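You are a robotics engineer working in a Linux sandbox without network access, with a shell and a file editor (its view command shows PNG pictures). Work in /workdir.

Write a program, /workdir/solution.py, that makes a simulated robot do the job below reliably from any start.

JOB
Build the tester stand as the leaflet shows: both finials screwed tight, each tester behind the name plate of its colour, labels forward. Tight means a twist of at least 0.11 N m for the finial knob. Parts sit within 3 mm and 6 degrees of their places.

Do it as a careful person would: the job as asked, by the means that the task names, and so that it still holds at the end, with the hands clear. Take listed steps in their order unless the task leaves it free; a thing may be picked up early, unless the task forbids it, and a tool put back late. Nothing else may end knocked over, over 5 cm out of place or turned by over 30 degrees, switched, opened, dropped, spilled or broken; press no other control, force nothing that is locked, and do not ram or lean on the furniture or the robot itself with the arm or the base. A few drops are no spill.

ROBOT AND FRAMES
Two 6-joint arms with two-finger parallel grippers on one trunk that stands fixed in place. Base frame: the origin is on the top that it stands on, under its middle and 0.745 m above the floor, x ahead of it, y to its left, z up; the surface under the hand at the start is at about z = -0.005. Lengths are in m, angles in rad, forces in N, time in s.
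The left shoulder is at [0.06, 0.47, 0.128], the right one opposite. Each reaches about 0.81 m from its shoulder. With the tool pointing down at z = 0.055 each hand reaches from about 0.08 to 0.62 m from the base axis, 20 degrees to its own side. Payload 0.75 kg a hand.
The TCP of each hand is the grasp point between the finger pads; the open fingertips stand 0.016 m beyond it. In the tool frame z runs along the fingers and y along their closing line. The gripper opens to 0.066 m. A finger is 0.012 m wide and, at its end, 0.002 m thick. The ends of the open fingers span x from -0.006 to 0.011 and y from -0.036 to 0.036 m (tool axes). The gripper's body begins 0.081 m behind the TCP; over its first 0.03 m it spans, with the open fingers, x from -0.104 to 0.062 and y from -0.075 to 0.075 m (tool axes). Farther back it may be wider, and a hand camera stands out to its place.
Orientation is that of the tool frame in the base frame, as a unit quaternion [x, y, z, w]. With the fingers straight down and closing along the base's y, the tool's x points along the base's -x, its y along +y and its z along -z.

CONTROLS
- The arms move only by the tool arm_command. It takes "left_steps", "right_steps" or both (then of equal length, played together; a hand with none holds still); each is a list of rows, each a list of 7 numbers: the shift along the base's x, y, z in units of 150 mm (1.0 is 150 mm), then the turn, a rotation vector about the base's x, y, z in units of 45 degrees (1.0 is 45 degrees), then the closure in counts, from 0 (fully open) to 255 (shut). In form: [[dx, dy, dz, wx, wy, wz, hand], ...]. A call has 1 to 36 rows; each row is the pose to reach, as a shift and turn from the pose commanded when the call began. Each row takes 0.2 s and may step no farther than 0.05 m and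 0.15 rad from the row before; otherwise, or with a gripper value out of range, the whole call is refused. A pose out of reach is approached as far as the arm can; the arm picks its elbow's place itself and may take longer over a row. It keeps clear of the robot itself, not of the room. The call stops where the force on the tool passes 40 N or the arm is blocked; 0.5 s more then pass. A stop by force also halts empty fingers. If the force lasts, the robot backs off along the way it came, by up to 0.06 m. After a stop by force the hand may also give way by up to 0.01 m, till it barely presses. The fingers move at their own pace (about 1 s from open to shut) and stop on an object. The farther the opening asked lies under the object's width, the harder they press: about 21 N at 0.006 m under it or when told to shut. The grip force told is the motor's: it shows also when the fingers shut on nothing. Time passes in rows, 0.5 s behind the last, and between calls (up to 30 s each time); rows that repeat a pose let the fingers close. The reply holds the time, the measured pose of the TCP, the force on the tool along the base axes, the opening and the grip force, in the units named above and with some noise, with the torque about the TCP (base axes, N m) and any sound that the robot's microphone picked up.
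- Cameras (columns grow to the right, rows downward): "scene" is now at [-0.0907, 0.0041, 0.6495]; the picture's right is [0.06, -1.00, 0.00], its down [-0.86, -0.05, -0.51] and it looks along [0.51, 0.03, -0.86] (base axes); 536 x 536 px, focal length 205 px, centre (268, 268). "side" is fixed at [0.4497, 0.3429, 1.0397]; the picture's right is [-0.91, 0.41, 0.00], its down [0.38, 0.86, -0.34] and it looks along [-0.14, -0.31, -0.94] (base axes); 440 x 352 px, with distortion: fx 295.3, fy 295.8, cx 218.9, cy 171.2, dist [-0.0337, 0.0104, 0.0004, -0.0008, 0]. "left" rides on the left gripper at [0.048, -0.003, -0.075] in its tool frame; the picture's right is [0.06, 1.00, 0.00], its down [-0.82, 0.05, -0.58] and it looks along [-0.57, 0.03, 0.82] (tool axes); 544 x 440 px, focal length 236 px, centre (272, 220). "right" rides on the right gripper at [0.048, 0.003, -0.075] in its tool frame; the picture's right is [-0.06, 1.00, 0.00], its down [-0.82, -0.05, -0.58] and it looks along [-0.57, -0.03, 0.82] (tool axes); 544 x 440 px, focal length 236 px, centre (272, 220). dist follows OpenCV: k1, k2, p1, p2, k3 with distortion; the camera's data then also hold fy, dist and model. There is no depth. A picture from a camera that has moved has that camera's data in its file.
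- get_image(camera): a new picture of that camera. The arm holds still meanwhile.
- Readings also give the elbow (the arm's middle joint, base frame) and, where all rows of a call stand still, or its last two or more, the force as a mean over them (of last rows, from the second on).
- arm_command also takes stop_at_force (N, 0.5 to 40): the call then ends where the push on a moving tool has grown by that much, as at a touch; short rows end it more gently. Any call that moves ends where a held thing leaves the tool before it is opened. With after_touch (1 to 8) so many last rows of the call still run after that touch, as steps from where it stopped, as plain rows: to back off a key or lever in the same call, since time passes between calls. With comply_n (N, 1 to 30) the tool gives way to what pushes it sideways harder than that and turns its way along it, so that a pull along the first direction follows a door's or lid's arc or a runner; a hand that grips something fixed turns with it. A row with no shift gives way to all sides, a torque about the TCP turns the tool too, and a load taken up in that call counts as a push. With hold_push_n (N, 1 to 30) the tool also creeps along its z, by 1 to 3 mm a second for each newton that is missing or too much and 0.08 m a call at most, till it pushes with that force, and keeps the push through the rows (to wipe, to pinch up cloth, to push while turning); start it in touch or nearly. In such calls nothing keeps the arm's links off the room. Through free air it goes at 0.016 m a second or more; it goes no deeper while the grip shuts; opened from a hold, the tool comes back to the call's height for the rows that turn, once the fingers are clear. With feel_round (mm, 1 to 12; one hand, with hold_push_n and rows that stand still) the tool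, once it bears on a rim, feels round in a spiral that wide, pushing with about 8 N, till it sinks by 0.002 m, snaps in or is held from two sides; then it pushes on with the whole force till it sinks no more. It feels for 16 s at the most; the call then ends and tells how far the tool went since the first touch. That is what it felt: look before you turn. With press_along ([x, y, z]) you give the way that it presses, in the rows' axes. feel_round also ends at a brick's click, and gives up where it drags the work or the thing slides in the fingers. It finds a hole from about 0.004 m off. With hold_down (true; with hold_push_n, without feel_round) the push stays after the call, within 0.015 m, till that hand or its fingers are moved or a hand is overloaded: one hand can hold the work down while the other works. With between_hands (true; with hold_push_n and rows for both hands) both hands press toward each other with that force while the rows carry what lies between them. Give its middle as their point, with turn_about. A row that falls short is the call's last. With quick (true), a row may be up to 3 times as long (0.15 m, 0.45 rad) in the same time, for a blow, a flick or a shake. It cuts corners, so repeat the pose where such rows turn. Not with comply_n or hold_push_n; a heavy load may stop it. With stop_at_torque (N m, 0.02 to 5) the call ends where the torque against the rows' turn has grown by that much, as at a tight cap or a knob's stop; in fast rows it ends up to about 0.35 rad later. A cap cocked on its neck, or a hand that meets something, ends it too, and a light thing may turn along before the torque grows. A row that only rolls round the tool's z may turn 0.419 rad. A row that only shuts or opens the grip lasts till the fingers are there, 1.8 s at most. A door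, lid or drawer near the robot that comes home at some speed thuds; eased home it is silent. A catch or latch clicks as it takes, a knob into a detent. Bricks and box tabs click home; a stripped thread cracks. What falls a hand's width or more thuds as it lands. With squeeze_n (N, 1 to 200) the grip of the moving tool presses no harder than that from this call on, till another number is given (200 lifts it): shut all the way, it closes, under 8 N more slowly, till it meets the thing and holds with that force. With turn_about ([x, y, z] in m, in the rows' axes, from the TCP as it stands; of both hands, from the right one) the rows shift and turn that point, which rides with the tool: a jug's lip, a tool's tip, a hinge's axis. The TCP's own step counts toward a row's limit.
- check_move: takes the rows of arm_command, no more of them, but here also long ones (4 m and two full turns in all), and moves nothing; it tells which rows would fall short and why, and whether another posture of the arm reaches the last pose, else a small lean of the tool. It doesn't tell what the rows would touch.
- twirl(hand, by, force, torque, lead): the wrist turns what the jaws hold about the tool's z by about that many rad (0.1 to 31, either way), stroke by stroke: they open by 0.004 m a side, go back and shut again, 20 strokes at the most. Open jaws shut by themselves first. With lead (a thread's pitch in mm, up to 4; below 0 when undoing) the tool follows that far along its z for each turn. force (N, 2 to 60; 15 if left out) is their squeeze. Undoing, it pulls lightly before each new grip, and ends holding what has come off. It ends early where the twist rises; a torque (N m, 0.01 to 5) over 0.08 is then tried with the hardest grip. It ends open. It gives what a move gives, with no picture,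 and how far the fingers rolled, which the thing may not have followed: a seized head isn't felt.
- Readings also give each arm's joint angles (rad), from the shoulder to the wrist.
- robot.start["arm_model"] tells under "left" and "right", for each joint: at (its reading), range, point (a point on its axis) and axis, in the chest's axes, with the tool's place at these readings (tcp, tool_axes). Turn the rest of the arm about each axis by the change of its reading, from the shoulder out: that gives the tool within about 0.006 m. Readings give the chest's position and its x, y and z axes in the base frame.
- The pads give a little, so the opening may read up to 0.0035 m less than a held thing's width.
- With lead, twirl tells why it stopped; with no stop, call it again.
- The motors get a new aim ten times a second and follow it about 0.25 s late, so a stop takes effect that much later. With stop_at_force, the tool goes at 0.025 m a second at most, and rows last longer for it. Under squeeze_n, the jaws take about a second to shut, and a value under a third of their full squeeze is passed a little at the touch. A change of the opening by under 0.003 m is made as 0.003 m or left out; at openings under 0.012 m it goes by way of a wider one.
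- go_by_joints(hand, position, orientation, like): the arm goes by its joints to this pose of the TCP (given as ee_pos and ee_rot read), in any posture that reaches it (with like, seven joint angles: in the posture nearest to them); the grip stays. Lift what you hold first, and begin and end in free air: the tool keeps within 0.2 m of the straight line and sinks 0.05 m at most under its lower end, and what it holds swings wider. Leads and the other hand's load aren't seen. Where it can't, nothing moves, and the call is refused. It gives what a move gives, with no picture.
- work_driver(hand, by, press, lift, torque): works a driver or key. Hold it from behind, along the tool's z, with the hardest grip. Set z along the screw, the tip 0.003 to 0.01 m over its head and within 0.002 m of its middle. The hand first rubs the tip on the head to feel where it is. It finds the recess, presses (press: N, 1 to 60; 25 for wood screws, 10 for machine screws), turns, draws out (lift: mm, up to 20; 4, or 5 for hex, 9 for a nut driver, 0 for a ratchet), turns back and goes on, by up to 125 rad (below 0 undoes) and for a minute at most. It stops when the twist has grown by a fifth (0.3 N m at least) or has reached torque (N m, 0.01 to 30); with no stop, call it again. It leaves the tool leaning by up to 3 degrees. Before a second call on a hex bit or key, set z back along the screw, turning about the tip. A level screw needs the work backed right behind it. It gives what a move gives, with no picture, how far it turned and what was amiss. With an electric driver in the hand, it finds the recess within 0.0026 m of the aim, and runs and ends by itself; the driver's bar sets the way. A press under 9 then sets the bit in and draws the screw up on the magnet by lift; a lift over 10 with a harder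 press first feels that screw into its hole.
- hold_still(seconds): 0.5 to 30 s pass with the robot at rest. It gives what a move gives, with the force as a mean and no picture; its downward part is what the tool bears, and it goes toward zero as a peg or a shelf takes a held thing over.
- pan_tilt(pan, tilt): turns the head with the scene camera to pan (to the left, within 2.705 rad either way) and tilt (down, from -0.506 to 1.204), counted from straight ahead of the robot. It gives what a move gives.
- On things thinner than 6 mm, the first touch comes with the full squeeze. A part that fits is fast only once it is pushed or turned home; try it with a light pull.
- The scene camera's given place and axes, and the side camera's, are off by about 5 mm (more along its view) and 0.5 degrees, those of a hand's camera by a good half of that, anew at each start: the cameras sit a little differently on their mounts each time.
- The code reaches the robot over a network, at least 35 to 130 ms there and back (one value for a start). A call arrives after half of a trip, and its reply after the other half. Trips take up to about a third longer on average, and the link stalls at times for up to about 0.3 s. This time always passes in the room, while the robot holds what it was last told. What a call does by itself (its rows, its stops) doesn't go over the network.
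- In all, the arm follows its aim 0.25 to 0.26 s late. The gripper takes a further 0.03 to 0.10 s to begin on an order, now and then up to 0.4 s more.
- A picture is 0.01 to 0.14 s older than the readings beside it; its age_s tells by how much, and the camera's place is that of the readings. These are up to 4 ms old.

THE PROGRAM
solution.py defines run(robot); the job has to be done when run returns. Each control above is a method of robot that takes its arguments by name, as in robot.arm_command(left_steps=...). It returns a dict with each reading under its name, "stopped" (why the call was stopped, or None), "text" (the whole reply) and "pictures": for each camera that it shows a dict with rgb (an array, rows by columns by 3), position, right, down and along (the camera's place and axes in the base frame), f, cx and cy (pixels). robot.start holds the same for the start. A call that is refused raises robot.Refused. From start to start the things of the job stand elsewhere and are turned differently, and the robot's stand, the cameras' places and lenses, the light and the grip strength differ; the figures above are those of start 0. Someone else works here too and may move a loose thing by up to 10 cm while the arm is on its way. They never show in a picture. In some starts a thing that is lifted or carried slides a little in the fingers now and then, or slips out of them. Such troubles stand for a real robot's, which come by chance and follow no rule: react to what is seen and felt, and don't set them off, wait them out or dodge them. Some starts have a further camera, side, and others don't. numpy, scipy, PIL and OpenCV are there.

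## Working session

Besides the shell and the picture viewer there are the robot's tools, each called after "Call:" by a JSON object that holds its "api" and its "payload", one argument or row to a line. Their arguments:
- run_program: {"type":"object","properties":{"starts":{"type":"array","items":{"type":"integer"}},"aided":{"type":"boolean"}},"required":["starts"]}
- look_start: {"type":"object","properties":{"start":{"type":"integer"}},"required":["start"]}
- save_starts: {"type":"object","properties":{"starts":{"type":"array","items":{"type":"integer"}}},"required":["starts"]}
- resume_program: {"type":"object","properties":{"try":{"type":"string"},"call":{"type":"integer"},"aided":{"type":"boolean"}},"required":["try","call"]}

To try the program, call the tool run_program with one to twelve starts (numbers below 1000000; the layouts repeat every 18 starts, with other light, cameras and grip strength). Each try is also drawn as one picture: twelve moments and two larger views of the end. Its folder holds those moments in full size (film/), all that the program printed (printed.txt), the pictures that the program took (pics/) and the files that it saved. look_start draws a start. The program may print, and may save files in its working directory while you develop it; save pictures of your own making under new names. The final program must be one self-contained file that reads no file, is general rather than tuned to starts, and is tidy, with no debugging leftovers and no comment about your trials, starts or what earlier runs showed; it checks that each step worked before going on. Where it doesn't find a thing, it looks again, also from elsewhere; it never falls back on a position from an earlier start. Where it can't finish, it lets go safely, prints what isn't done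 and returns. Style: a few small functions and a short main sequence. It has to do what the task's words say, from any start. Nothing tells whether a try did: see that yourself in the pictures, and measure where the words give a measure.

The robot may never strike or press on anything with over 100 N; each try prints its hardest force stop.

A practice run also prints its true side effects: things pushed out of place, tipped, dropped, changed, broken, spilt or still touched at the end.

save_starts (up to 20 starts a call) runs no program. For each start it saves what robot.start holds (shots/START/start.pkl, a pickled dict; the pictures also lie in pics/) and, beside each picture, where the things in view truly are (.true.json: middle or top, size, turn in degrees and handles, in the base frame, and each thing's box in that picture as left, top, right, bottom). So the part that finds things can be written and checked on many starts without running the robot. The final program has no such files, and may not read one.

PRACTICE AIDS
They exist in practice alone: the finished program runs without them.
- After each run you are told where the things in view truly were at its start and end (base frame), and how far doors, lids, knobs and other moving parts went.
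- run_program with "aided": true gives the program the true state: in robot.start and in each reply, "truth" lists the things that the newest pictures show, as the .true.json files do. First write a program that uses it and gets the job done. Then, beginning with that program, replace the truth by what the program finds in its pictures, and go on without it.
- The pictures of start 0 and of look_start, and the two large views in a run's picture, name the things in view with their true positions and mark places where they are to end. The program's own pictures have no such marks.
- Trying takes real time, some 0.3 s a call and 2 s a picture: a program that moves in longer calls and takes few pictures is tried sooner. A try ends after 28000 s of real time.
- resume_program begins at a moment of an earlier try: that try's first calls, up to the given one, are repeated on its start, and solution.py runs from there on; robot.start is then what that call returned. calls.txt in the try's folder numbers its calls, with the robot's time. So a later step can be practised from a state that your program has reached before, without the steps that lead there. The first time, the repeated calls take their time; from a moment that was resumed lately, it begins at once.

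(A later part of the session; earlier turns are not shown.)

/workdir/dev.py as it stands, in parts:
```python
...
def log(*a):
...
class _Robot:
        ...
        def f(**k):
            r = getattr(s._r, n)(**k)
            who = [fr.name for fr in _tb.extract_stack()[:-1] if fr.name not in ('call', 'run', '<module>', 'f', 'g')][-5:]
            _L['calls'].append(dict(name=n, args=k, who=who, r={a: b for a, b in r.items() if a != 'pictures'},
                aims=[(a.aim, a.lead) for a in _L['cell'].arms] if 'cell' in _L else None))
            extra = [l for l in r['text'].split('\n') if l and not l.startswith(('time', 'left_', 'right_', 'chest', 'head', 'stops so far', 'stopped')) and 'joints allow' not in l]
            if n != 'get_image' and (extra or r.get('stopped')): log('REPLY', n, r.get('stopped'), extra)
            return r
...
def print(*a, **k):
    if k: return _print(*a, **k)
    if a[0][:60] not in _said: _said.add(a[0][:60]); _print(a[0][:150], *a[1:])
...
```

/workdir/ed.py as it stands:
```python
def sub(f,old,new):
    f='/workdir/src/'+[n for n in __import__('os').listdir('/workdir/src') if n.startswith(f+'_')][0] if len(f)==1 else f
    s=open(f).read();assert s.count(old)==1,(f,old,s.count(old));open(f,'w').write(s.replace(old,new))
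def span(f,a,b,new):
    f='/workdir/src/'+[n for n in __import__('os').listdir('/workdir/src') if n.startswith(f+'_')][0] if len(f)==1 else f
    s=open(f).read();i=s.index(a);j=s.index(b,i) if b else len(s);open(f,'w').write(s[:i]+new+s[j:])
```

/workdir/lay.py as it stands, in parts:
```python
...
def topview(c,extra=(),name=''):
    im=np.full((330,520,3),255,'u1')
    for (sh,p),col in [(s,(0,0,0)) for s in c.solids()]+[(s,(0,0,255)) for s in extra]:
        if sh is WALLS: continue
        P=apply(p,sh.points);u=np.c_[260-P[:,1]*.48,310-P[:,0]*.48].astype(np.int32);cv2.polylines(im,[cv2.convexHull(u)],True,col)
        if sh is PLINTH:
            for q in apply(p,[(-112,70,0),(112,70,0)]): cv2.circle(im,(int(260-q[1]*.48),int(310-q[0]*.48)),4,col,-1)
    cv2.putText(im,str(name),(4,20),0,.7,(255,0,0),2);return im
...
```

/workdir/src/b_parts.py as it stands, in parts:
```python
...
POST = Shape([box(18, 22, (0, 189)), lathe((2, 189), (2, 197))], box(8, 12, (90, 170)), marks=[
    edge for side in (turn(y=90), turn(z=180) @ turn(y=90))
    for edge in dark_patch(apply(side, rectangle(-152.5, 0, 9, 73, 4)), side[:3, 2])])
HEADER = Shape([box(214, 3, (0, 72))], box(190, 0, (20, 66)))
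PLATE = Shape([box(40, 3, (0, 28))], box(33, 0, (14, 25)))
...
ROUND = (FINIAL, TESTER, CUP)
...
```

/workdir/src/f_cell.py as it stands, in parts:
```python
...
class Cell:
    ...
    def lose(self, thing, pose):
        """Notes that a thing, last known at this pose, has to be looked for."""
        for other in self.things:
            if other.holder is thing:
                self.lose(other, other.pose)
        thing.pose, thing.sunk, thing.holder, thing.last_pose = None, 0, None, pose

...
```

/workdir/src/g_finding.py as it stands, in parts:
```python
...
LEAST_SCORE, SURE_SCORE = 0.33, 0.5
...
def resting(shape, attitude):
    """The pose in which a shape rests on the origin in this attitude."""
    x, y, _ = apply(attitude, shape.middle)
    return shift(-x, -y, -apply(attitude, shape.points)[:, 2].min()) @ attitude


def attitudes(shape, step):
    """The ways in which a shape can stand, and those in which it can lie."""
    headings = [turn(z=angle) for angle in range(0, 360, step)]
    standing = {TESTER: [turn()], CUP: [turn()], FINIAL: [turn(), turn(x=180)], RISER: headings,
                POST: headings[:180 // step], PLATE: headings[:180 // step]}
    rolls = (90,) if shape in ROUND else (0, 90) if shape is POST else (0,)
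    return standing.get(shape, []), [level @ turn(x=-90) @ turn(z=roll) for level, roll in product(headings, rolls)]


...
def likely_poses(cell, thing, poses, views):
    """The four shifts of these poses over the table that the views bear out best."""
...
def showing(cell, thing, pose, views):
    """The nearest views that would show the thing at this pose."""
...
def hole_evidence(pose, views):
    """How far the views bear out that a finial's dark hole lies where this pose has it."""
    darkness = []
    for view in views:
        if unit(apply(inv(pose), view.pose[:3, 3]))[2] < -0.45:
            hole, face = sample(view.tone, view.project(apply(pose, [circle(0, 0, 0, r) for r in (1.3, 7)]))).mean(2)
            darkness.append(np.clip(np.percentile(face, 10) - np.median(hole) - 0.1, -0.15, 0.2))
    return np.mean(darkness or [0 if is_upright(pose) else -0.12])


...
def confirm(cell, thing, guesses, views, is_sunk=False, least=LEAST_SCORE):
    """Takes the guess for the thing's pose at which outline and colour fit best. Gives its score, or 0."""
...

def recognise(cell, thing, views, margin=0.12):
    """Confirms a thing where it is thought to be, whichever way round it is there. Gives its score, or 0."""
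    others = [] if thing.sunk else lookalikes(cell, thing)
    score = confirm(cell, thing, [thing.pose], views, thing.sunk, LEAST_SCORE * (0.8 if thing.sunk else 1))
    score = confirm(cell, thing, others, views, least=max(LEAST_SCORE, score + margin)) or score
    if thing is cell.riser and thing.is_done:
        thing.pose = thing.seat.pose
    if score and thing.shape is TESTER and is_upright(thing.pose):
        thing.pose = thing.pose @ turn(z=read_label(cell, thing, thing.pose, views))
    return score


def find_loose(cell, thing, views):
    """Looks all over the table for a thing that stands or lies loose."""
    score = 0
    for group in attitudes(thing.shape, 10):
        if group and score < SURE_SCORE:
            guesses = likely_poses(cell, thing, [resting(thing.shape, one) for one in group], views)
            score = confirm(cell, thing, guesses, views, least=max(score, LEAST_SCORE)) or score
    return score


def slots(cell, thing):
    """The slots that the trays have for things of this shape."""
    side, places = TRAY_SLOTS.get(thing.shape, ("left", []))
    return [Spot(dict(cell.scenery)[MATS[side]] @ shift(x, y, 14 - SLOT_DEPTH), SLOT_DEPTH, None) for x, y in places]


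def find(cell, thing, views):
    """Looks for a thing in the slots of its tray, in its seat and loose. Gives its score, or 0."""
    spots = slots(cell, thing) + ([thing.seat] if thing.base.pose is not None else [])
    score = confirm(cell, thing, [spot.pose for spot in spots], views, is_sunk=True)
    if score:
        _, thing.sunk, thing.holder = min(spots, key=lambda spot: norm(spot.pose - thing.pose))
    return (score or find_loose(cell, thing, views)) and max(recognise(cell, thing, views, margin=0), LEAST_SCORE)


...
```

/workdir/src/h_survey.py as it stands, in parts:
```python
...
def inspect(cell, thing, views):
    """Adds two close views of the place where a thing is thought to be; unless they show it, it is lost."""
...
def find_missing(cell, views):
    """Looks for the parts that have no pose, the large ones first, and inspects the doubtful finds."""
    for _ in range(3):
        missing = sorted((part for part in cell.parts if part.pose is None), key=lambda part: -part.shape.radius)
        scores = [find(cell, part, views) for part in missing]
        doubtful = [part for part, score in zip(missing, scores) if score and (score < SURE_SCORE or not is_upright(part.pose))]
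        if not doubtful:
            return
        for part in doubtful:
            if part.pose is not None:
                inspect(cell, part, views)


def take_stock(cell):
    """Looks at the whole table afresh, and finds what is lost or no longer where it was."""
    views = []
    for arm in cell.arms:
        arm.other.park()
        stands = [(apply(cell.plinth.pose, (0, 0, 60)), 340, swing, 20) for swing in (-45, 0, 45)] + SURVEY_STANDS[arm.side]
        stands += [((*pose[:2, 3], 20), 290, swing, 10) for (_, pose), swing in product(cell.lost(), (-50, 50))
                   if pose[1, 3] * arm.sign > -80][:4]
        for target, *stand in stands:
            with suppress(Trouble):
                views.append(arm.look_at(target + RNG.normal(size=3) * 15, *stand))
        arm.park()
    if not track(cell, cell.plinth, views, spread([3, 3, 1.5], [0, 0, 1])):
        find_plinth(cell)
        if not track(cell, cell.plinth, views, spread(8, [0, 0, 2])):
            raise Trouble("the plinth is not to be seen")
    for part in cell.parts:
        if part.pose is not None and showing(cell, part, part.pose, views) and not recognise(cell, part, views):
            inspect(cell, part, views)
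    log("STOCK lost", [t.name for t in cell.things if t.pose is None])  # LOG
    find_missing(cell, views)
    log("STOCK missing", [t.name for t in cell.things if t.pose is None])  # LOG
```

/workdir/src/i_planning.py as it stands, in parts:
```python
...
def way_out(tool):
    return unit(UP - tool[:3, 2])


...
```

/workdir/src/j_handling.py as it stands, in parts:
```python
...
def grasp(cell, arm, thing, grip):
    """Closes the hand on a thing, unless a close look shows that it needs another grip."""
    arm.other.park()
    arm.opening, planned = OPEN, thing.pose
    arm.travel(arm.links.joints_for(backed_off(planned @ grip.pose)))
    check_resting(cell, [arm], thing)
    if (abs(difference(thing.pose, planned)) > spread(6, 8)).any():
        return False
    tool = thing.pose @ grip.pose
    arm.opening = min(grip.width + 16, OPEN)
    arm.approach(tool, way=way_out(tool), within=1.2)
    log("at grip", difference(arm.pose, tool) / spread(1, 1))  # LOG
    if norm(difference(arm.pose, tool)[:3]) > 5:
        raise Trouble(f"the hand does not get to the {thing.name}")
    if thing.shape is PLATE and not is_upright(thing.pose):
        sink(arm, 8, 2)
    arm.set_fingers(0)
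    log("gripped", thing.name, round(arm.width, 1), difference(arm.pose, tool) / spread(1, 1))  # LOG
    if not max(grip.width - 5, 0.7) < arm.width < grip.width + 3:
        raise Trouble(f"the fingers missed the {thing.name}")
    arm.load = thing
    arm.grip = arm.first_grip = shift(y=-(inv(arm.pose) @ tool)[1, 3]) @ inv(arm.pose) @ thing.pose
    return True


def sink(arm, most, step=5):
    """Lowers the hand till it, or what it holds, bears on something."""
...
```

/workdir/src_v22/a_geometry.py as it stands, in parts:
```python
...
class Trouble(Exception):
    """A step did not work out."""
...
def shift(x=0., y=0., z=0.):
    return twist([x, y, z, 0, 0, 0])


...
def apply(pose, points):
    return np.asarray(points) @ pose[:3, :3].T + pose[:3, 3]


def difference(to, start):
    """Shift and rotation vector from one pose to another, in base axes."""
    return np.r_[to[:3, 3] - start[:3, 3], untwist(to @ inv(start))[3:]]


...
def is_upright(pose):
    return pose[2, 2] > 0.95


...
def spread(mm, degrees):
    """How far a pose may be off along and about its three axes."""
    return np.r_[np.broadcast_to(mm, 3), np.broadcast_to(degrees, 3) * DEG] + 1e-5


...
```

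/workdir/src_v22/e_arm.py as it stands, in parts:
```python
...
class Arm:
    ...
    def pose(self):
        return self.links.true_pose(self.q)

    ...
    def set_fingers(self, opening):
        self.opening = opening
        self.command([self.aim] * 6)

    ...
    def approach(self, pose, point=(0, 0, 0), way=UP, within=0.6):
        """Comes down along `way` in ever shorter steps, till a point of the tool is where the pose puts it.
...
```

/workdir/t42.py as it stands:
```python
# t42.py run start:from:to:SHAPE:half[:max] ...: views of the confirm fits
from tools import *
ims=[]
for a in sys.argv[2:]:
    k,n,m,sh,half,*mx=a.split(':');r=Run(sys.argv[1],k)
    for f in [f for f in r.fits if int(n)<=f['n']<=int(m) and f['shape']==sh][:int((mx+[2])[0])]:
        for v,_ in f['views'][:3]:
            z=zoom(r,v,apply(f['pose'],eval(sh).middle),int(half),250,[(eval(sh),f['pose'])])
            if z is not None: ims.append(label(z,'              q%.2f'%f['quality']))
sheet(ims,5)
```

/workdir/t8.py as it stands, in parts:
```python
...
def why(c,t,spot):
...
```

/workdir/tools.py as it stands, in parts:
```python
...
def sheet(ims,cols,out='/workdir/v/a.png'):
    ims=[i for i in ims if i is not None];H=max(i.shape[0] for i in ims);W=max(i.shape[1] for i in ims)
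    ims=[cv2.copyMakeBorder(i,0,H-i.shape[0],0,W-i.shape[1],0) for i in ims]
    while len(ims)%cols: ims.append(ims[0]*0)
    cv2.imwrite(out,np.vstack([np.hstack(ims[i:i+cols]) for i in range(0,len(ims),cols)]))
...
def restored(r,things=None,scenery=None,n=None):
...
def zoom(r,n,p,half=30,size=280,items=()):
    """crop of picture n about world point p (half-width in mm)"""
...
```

```bash
cd /workdir && cat > /tmp/e3.py <<'EOF'
from ed import *
sub('g','[0 if is_upright(pose) else -0.12]','[0 if is_upright(pose) else -0.02]')
sub('g','views, margin=0.12)','views, margin=0.06)')
sub('j','if not max(grip.width - 5, 0.7) < arm.width < grip.width + 3:','if not max(grip.width - 3.5, 0.7) < arm.width < grip.width + 1.4 + thing.shape.radius / 70:')
sub('h','''        if part.pose is not None and showing(cell, part, part.pose, views) and not recognise(cell, part, views):
            inspect(cell, part, views)
''','''        if part.pose is not None:
            gave_trouble = part.failed_grips and not part.is_done
            if gave_trouble or showing(cell, part, part.pose, views) and not recognise(cell, part, views):
                inspect(cell, part, views)
''')
EOF
PYTHONPATH=/workdir python3 /tmp/e3.py; for s in 33 36 37 38 40 42 45; do echo == $s; grep -v "fit \|colour\|label" runs/024_start$s/log.txt | awk '/SEEN.*plate.*tilt [3-9][0-9]/ {on=1; print; next} on && /sink/ {last=$0; next} on && /gripped/ {print last; print; next} on && /HELD|TROUBLE|plan/ {print; on=0}' | sed 's/  */ /g; s/| name plate//; s/\[ /[/g; s/ plate//' | cut -c1-88; done
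```

```text
== 33
[769] SEEN green  [155.3 -190.1 9. ] tilt 90 err [-0.5 0.4 -8. ] yaw err 1.2
[769] plan green 0 14 inf
[974] SEEN green  [155.3 -190.1 9. ] tilt 90 err [0.6 -0.4 -5. ] yaw err -2.8
[982] sink 4 [0. -0.2 -0.4] [0.5, -3.8, 12.0]
[984] gripped green 42.4 [3.44 -0.24 0.41 -0.52 -0.55 0.22]
[990] TROUBLE the green has shifted in the fingers ['carry_out', 'transfer', 'insert', '
[1191] SEEN amber  [159.8 -157.2 1. ] tilt 83 err [-0.7 0.6 0.2] yaw err -0.1
[1202] sink 4 [0. -0.1 0. ] [-2.4, 8.8, 25.2]
[1204] gripped amber 39.0 [-0.76 -2.39 1.6 -1.16 0.67 0.26]
[1206] TROUBLE dropped amber ['carry_out', 'transfer', 'slide', 'follow', '_command']
[1255] SEEN amber  [154.8 -149.8 0. ] tilt 90 err [-0.7 -1.4 -0.2] yaw err -0.7
[1266] sink 4 [0.1 -0.1 0. ] [-2.3, 10.4, 33.9]
[1268] gripped amber 38.9 [1.15 -1.24 2.77 -0.75 -0.18 0.27]
[1275] HELD amber  [-75.6 -72.4 52. ] tilt 1 err [-0.5 -0.1 -0.2] yaw err -0.3
== 36
[661] SEEN blue  [268.7 56.9 -1. ] tilt 90 err [15.7 -45.8 -0.2] yaw err -10.9

[668] gripped blue 0.0 [-0.15 0.36 -0.22 -0.57 0.39 0.24]
[668] TROUBLE the fingers missed the blue ['run', 'assemble', 'bring', 'carry_out', 'gra
[707] SEEN blue  [268.7 56.9 -1. ] tilt 90 err [15.9 -45.3 -0.8] yaw err -10.2

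[713] gripped blue 0.0 [-0.1 0.15 0.31 0.33 0.15 0.18]
[713] TROUBLE the fingers missed the blue ['run', 'assemble', 'bring', 'carry_out', 'gra
[754] SEEN blue  [268.7 56.9 -1. ] tilt 90 err [16.2 -45.1 -1.8] yaw err -10.6

[761] gripped blue 0.0 [-0.97 -0.13 0.22 -0.07 0.34 -0.15]
[761] TROUBLE the fingers missed the blue ['run', 'assemble', 'bring', 'carry_out', 'gra
== 37
[1528] SEEN blue  [-282.3 110.9 0. ] tilt 90 err [-17.1 -18. 0.7] yaw err 2.4

[1535] gripped blue 0.0 [-1.24 -0.31 -0.29 0.2 0.38 -0.06]
[1535] TROUBLE the fingers missed the blue ['run', 'assemble', 'bring', 'carry_out', 'gr
[1575] SEEN blue  [-276.3 110.7 0. ] tilt 90 err [-22.6 -15.1 0.8] yaw err 2.1

[1585] gripped blue 0.0 [0.51 -4.08 2.56 -0.99 -1. -0.31]
[1585] TROUBLE the fingers missed the blue ['run', 'assemble', 'bring', 'carry_out', 'gr
== 38
[777] SEEN purple  [-358. 66.4 0. ] tilt 90 err [1.3 0.6 -1.1] yaw err 0.1
[784] sink 4 [2.2 -1.3 -0.8] [-6.5, 2.4, 14.6]
[786] gripped purple 38.8 [1.81 -0.84 0.32 -0.26 -0.61 0.05]
[790] HELD purple  [-290.8 84.9 33. ] tilt 2 err [1. 1.1 -0.7] yaw err 0.1
[953] SEEN green  [-362.7 100.2 0. ] tilt 90 err [-1. 1.9 -1.5] yaw err -0.5
[961] sink 4 [-0. -0.2 -0.3] [0.6, 2.1, 9.3]
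[963] gripped green 38.8 [-0.02 -1.86 0.13 -0.25 0.68 0.48]
[966] HELD green  [-291.8 84.8 40. ] tilt 1 err [1.3 1.9 -0.3] yaw err 0.2
== 40
[891] SEEN pink  [-305.4 126.6 -1. ] tilt 90 err [0.7 0.5 1.6] yaw err -0.0
[902] sink 4 [0.9 -0.4 -0.1] [-9.2, 9.4, 32.6]
[904] gripped pink 38.9 [3.87 -1.76 1.65 -0.18 -0.27 0.43]
[908] HELD pink  [-281.4 96.9 33. ] tilt 1 err [1.1 -1.6 0.6] yaw err 0.9
== 42
== 45
```

```bash
cd /workdir && for s in 36 37 42; do echo == $s; grep "blue plate" runs/024_start$s/log.txt | grep -v "score 0.[012]\|score -\|plan\|SEEN" | sed 's/  */ /g; s/\[ /[/g; s/blue plate//' | cut -c1-75 | head -22; done; python3 t42.py 24 36:661:661:PLATE:70:1 37:1528:1528:PLATE:70:1 36:700:705:PLATE:70:1
```

```text
== 36
[55]  colour 0.96 q 0.66 score 0.66 3 [197.41 327.76 -1.76] 1.0
[55]  colour 0.96 q 0.66 score 0.66 3 [197.14 327.64 -1.58] 1.0
[192]  colour 0.80 q 0.67 score 0.67 3 [196.89 327.41 -2.37] 1.0
[600]  colour 0.90 q 0.71 score 0.71 1 [196.42 326.6 -2.4 ] 1.0
[607] gripped  38.9 [-0.79 -0.24 0.17 -0.77 -0.16 -0.26]
[609] DROPPING  travel [230.72 296.08 135.36]
[610] TROUBLE dropped  ['transfer', 'insert', 'travel', 'follow', '_command
[653] STOCK lost ['']
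[653]  colour 0.93 q 0.43 score 0.43 5 [258.5 287.33 -3.11] 1.0
[653]  colour 0.93 q 0.41 score 0.41 5 [197.19 328.89 -2.67] 1.0
[653]  colour 0.93 q 0.45 score 0.45 5 [258.9 287.27 -4.09] 1.0
[658]  colour 0.90 q 0.32 score 0.32 2 [257.29 287.65 -5.19] 1.0
[658] INSPECTED  True
[661]  colour 0.80 q 0.62 score 0.62 1 [262.22 287.2 -5.03] 1.0
[668] gripped  0.0 [-0.15 0.36 -0.22 -0.57 0.39 0.24]
[668] TROUBLE the fingers missed the  ['run', 'assemble', 'bring', 'carry_o
[705]  colour 0.92 q 0.43 score 0.43 4 [258.67 288.43 -5.68] 1.0
[707]  colour 0.79 q 0.70 score 0.70 1 [261.76 287.78 -5.58] 1.0
[713] gripped  0.0 [-0.1 0.15 0.31 0.33 0.15 0.18]
[713] TROUBLE the fingers missed the  ['run', 'assemble', 'bring', 'carry_o
[752]  colour 0.92 q 0.56 score 0.56 4 [258.98 289.94 -6.6 ] 1.0
[754]  colour 0.85 q 0.72 score 0.72 1 [261.31 288.04 -6.48] 1.0
== 37
[53]  colour 0.96 q 0.58 score 0.58 3 [231.69 223.38 -3.85] 1.0
[53]  colour 0.96 q 0.58 score 0.58 3 [231.34 223.57 -4. ] 1.0
[127]  colour 0.96 q 0.62 score 0.62 3 [231.59 224.27 -3.27] 1.0
[319]  colour 0.96 q 0.67 score 0.67 3 [231.3 223.95 -2.61] 1.0
[638]  colour 0.96 q 0.60 score 0.60 3 [231.14 224.1 -2.78] 1.0
[775]  colour 0.95 q 0.58 score 0.58 2 [230.87 223.77 -3.09] 1.0
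[988]  colour 0.96 q 0.55 score 0.55 3 [231.12 224.02 -3.25] 1.0
[1191]  colour 0.96 q 0.55 score 0.55 3 [230.98 224.33 -3.42] 1.0
[1424]  colour 0.91 q 0.66 score 0.66 1 [232.38 223.26 -3.22] 1.0
[1431] gripped  38.8 [-0.63 -1.02 0.32 -0.38 -0.28 -0.87]
[1433] DROPPING  travel [233.55 209.03 49.99]
[1434] TROUBLE dropped  ['transfer', 'insert', 'travel', 'follow', '_comman
[1479] STOCK lost ['']
[1479]  colour 0.84 q 0.45 score 0.45 6 [294.14 183.36 -4.1 ] 1.0
[1479]  colour 0.94 q 0.51 score 0.51 4 [232.21 222.96 -3.83] 1.0
[1479]  colour 0.94 q 0.51 score 0.51 4 [232.16 222.9 -3.96] 1.0
[1481]  colour 0.86 q 0.69 score 0.69 1 [229.98 222.07 -4.01] 1.0
[1488] gripped  0.0 [-0.29 0.17 -0.08 0.17 -0.4 0.14]
[1488] TROUBLE the fingers missed the  ['run', 'assemble', 'bring', 'carry_
[1526]  colour 0.92 q 0.56 score 0.56 3 [233.75 223.29 -4.22] 1.0
[1528]  colour 0.84 q 0.65 score 0.65 1 [233.26 223.49 -4.25] 1.0
[1535] gripped  0.0 [-1.24 -0.31 -0.29 0.2 0.38 -0.06]
== 42
[52]  colour 0.97 q 0.63 score 0.63 3 [260.85 307.21 -6.36] 1.0
[52]  colour 0.97 q 0.61 score 0.61 3 [261. 307.17 -6.4 ] 1.0
[171]  colour 0.97 q 0.67 score 0.67 3 [261.09 307.39 -5.88] 1.0
[635]  colour 0.98 q 0.64 score 0.64 5 [260.79 307.57 -5.29] 1.0
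[673]  colour 0.91 q 0.73 score 0.73 1 [260.54 307.84 -5.31] 1.0
[679] gripped  38.9 [-1.49 0.44 0.91 0.06 0.09 0.22]
[681] DROPPING  travel [285.27 208.62 103.25]
[682] TROUBLE dropped  ['transfer', 'insert', 'travel', 'follow', '_command
[725] STOCK lost ['']
[725]  colour 0.92 q 0.39 score 0.39 6 [318.5 259.99 -7.74] 1.0
[725]  colour 0.94 q 0.45 score 0.45 5 [258.39 307.8 -7.05] 1.0
[725]  colour 0.94 q 0.47 score 0.47 5 [258.6 307.73 -7.63] 1.0
[730]  colour 0.91 q 0.37 score 0.37 2 [254.08 307.36 -7.7 ] 1.0
[730] INSPECTED  True
[733]  colour 0.59 q 0.64 score 0.64 1 [260.76 307.32 -7.56] 1.0
[735]  colour 0.82 q 0.63 score 0.63 1 [261.3 306.45 -7.55] 1.0
[742] gripped  0.0 [-1.48 0.83 -0.72 0.12 0.7 0.25]
[742] TROUBLE the fingers missed the  ['run', 'assemble', 'bring', 'carry_o
[779]  colour 0.94 q 0.39 score 0.39 4 [257.05 306.69 -8.41] 1.0
[781]  colour 0.88 q 0.61 score 0.61 1 [255.88 307.16 -8.42] 1.0
[788] gripped  0.0 [-0.63 -0.16 -0.34 0.16 0.01 -0.01]
[788] TROUBLE the fingers missed the  ['run', 'assemble', 'bring', 'carry_o
```

View /workdir/v/a.png

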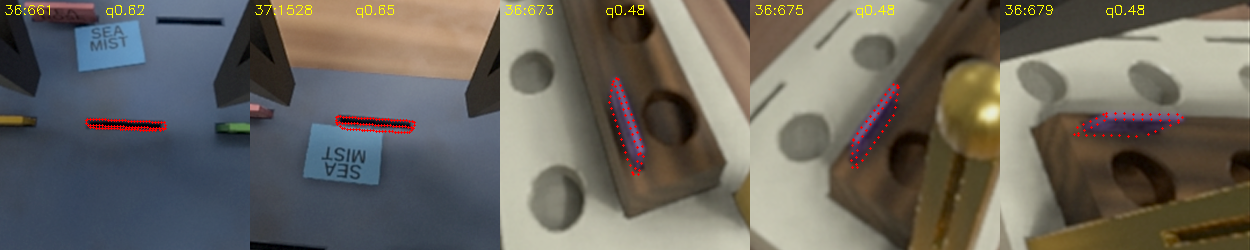

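```bash
cd /workdir && cat > /tmp/e4.py <<'EOF'
from ed import *
span('g','def find_loose(','def slots(','''def find_loose(cell, thing, views, least):
    """Looks all over the table for a thing that stands or lies loose."""
    score = 0
    for group in attitudes(thing.shape, 10):
        if group and (score < SURE_SCORE or thing.last_pose is not None):
            guesses = likely_poses(cell, thing, [resting(thing.shape, one) for one in group], views)
            score = confirm(cell, thing, guesses, views, least=max(score, least)) or score
    if score:
        thing.sunk, thing.holder = 0, None
    return score


''')
sub('g','''    return (score or find_loose(cell, thing, views)) and max(recognise(cell, thing, views, margin=0), LEAST_SCORE)
''','''    may_be_empty_slot = thing.shape is PLATE and not thing.holder and thing.last_pose is not None
    if not score or may_be_empty_slot:
        score = find_loose(cell, thing, views, max(score, LEAST_SCORE)) or score
    return score and max(recognise(cell, thing, views, margin=0), LEAST_SCORE)
''')
sub('g','''    rolls = (90,) if shape in ROUND else (0, 90) if shape is POST else (0,)
''','''    rolls = (90,) if shape in ROUND else {POST: (0, 90), HEADER: ()}.get(shape, (0,))
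''')
span('j','    arm.approach(tool, way=way_out(tool), within=1.2)','    arm.load = thing','''    is_flat = thing.shape is PLATE and not is_upright(thing.pose)
    arm.approach(shift(z=3 * is_flat) @ tool, way=way_out(tool), within=1.2)
    log("at grip", difference(arm.pose, tool) / spread(1, 1))  # LOG
    if is_flat:
        sink(arm, 12, 2)
    if norm(difference(arm.pose, tool)[:3]) > 5 + 2 * is_flat:
        raise Trouble(f"the hand does not get to the {thing.name}")
    arm.set_fingers(0)
    log("gripped", thing.name, round(arm.width, 1), difference(arm.pose, tool) / spread(1, 1))  # LOG
    if not max(grip.width - 3.5, 0.7) < arm.width < grip.width + 1.4 + thing.shape.radius / 70:
        cell.lose(thing, thing.pose)
        raise Trouble(f"the fingers missed the {thing.name}")
''')
EOF
PYTHONPATH=/workdir python3 /tmp/e4.py; cat t40.py t41.py; for s in 42 45 33; do grep "TROUBLE\|DROPPING\|INSPECTED" runs/024_start$s/log.txt | grep "tester\|cup\|arm" | sed 's/  */ /g; s/\[ /[/g' | cut -c1-100 | uniq -f1 | head -12; echo; done
```

```text
# t40.py run start name: why no grip, in the final state
from t8 import *
r=Run(*sys.argv[1:3]);c=restored(r);t=[t for t in c.things if sys.argv[3] in t.name][0]
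print(t.pose.round(2),dict(c.scenery)[WALLS][:3,3],heading(dict(c.scenery)[WALLS]))
for x in why(c,t,t.spot): print(*x)
sheet([cv2.resize(topview(c,[(t.shape,t.pose)]),None,fx=1,fy=1)]+[zoom(r,v['n'],apply(t.pose,t.shape.middle),120,330) for v in r.views[19:25]],4)
# t41.py run start: planner dry run from the final state
from t7 import *
import t7
r=Run(*sys.argv[1:3]);c=restored(r)
for t,(p,s,h,ti) in zip(c.things,r.states[-1][2]): t.sunk,t.holder,t.is_tight=s,(None if h is None else c.things[h]),ti
t7.plinth_slide=lambda c:None;t7.waiting_spot=lambda c,t:None
t0=time.time();print(dry(c),time.time()-t0)
[57] INSPECTED blotter cup True
[176] INSPECTED blue tester False
[186] INSPECTED blue tester True
[976] TROUBLE no hand can bring the blue tester to its place ['<module>', 'run', 'run', 'assemble', 
[1011] TROUBLE no hand can bring the blue tester to its place ['<module>', 'run', 'run', 'assemble',
[1080] TROUBLE skip blue tester
[1256] DROPPING amber tester travel [290.65 -323.96 126.33]
[1257] TROUBLE dropped amber tester ['transfer', 'insert', 'travel', 'follow', '_command']
[1309] INSPECTED amber tester True
[1486] DROPPING green tester travel [373.22 -185.42 165.64]
[1487] TROUBLE dropped green tester ['transfer', 'insert', 'travel', 'follow', '_command']
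[1536] INSPECTED green tester True

[58] INSPECTED blotter cup True
[1131] DROPPING purple tester travel [335.41 -277.2 68.67]
[1132] TROUBLE dropped purple tester ['transfer', 'insert', 'travel', 'follow', '_command']
[1266] DROPPING pink tester travel [420.1 -203.04 134.01]
[1267] TROUBLE dropped pink tester ['transfer', 'insert', 'travel', 'follow', '_command']
[1318] INSPECTED pink tester True
[1318] TROUBLE no hand can bring the pink tester to its place ['<module>', 'run', 'run', 'assemble',
[1386] TROUBLE skip pink tester

[61] INSPECTED blotter cup True
[1306] DROPPING blue tester travel [293.49 -115.86 143.2 ]
[1307] TROUBLE dropped blue tester ['transfer', 'insert', 'travel', 'follow', '_command']
[1351] TROUBLE the blue tester is not to be found ['<module>', 'run', 'run', 'assemble', 'bring']
[1394] INSPECTED blue tester True
[1394] TROUBLE no hand can bring the blue tester to its place ['<module>', 'run', 'run', 'assemble',
[1430] TROUBLE the blue tester is not where it should be ['assemble', 'bring', 'carry_out', 'grasp',
[1430] TROUBLE skip blue tester
[1574] DROPPING amber tester travel [321.7 -125.95 119.25]
[1575] TROUBLE dropped amber tester ['transfer', 'insert', 'travel', 'follow', '_command']
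[1625] INSPECTED amber tester True
```

```bash
cd /workdir && grep "TROUBLE\|DROPPING\|SURVEY" runs/024_start42/log.txt | head -4 | cut -c1-130; cat > t47.py <<'EOF'
from t8 import *
ims=[]
for k,nm,a,b in((42,'blue t',180,186),(45,'pink t',1312,1318),(33,'blue t',1388,1394)):
    r=Run(24,k);c=restored(r);t=[t for t in c.things if nm in t.name][0]
    if t.pose is None: t.pose=max([f for f in r.fits if f['n']==b and f['shape']=='TESTER'],key=lambda f:f['quality'])['pose']
    print(k,t.pose[:3,2],t.pose[:3,3])
    for x in list(why(c,t,t.spot))[:8]: print('  ',*x)
    ims+=[cv2.resize(topview(c,[(t.shape,t.pose)]),(440,330))]+[zoom(r,v['n'],apply(t.pose,t.shape.middle),130,330,[(t.shape,t.pose)]) for v in r.views if a<=v['n']<=b][-2:]
sheet(ims,3)
EOF
python3 t47.py; cat t8.py | head -30
```

```text
[57] SURVEY missing [] finials [(array([ 237., -354.,    3.]), np.float64(1.0)), (array([ 284., -374.,    3.]), np.float64(1.0))]
[126] DROPPING left post travel [ 370.69 -294.55  128.01]
[127] TROUBLE dropped left post ['transfer', 'insert', 'travel', 'follow', '_command']
[592] DROPPING purple plate transfer [321.28 260.25  27.81]
42 [-0.98  0.19  0.01] [ 340.87 -303.26   17.92]
   r ((0, 0, 46), 25, 30, 0) [ 0.9 -0.2 -0.4] [np.True_, np.True_, np.True_] [ 1.47  0.09  2.6  -1.33  1.2  -0.43] -25.3 -18.1 ('PALM', 'ARM_BASE', 0)
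   r ((0, 0, 46), 40, 30, 0) [ 0.7 -0.1 -0.6] [np.True_, np.True_, np.True_] [ 1.31 -0.1   2.56 -1.16  0.99 -0.79] 7.3 14.5 ('FINGER', 'MAT', 0)
   r ((0, 0, 46), 55, 30, 0) [ 0.6 -0.1 -0.8] [np.True_, np.True_, np.True_] [ 1.11 -0.2   2.48 -0.84  0.85 -1.26] 6.8 14.0 ('FINGER', 'MAT', 0)
   r ((0, 0, 46), 70, 30, 0) [ 0.3 -0.1 -0.9] [np.True_, np.True_, np.True_] [ 0.89 -0.19  2.37 -0.44  0.84 -1.76] 6.8 13.9 ('FINGER', 'MAT', 0)
   r ((0, 0, 73), 30, 18, 0) [ 0.8 -0.2 -0.5] [np.True_, np.True_, np.True_] [ 1.57  0.01  2.58 -1.17  1.21 -0.53] -10.6 -3.4 ('PALM', 'ARM_BASE', 0)
45 [1.   0.09 0.  ] [361.47 108.65  14.28]
   l ((0, 0, 46), 55, 30, 0) [-0.6 -0.1 -0.8] [np.True_, np.False_, np.True_] [-0.63  1.06  0.47 -0.44  2.06 -0.8 ] -2.3 -1.0 ('PALM', 'LEAFLET', 2)
   l ((0, 0, 46), 70, 30, 0) [-0.3 -0.  -0.9] [np.True_, np.True_, np.True_] [-0.69  0.78  0.92 -0.24  1.7  -0.75] -2.3 -0.7 ('PALM', 'LEAFLET', 0)
33 [ 0.67 -0.75 -0.04] [256.74 -75.22  14.85]
   r ((0, 0, 46), 25, 30, 0) [-0.6  0.7 -0.4] [np.True_, np.True_, np.True_] [0.47 0.56 1.8  1.15 1.47 0.74] -45.2 -39.4 ('PALM', 'ARM_BASE', 0)
   r ((0, 0, 46), 40, 30, 0) [-0.5  0.6 -0.6] [np.True_, np.True_, np.True_] [0.55 0.44 1.81 0.98 1.31 0.92] -10.5 -6.9 ('PALM', 'MAT', 0)
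   r ((0, 0, 46), 55, 30, 0) [-0.4  0.4 -0.8] [np.True_, np.True_, np.True_] [0.66 0.35 1.8  0.75 1.18 1.14] -0.7 1.8 ('FINGER', 'MAT', 0)
   r ((0, 0, 46), 70, 30, 0) [-0.3  0.3 -0.9] [np.True_, np.True_, np.True_] [0.79 0.3  1.76 0.47 1.12 1.42] -0.8 1.6 ('FINGER', 'MAT', 0)
   r ((0, 0, 73), 30, 18, 0) [-0.6  0.7 -0.5] [np.True_, np.True_, np.True_] [0.42 0.53 1.77 1.05 1.47 0.79] -32.2 -26.5 ('PALM', 'ARM_BASE', 0)
# why no way: t8.py run start thingname [goal]
from t7 import *
def why(c,t,spot):
    from collections import Counter
    for arm in c.arms:
      for g in GRIPS[t.shape]:
        tool=spot.pose@g.pose
        if tool[2,2]>-.3 or abs(tool[2,1])>.2: continue
        st=[arm.links.joints_for(at,0) for at in (shift(z=8)@tool,backed_off(tool),shift(z=spot.depth+LIFT)@tool)]
        ok=[arm.links.allows(q,.03) for q in st]
        if st[0][2]<.3: continue
        o=c.solids(t);w=min(g.width+14,OPEN)
        worst=min((c.gap([s],[b],30),nm(s[0]),nm(b[0]),i) for i,(q,op) in enumerate(zip(st,(w,OPEN,g.width))) for s in arm.solids(q,op) for b in o)
        yield arm.side[0],g.kind,tool[:3,2].round(1),ok,st[1].round(2),round(c.gap(hand_solids(tool,w),o,20),1),round(worst[0],1),worst[1:]
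def nm(sh):
    import tools
    return ([k for k,v in vars(tools).items() if v is sh]+['MAT'])[0]
if __name__=='__main__':
    r=Run(*sys.argv[1:3]);c=restored(r,*r.survey) if hasattr(r,'survey') else restored(r)
    for t in c.things:
        if sys.argv[3] in t.name: break
        g=t.seat if t.base else plinth_spot(c);t.pose=g.pose
    print(t.pose)
    for x in why(c,t,t.seat if len(sys.argv)>4 else Spot(t.pose,t.sunk,None)): print(*x)
```

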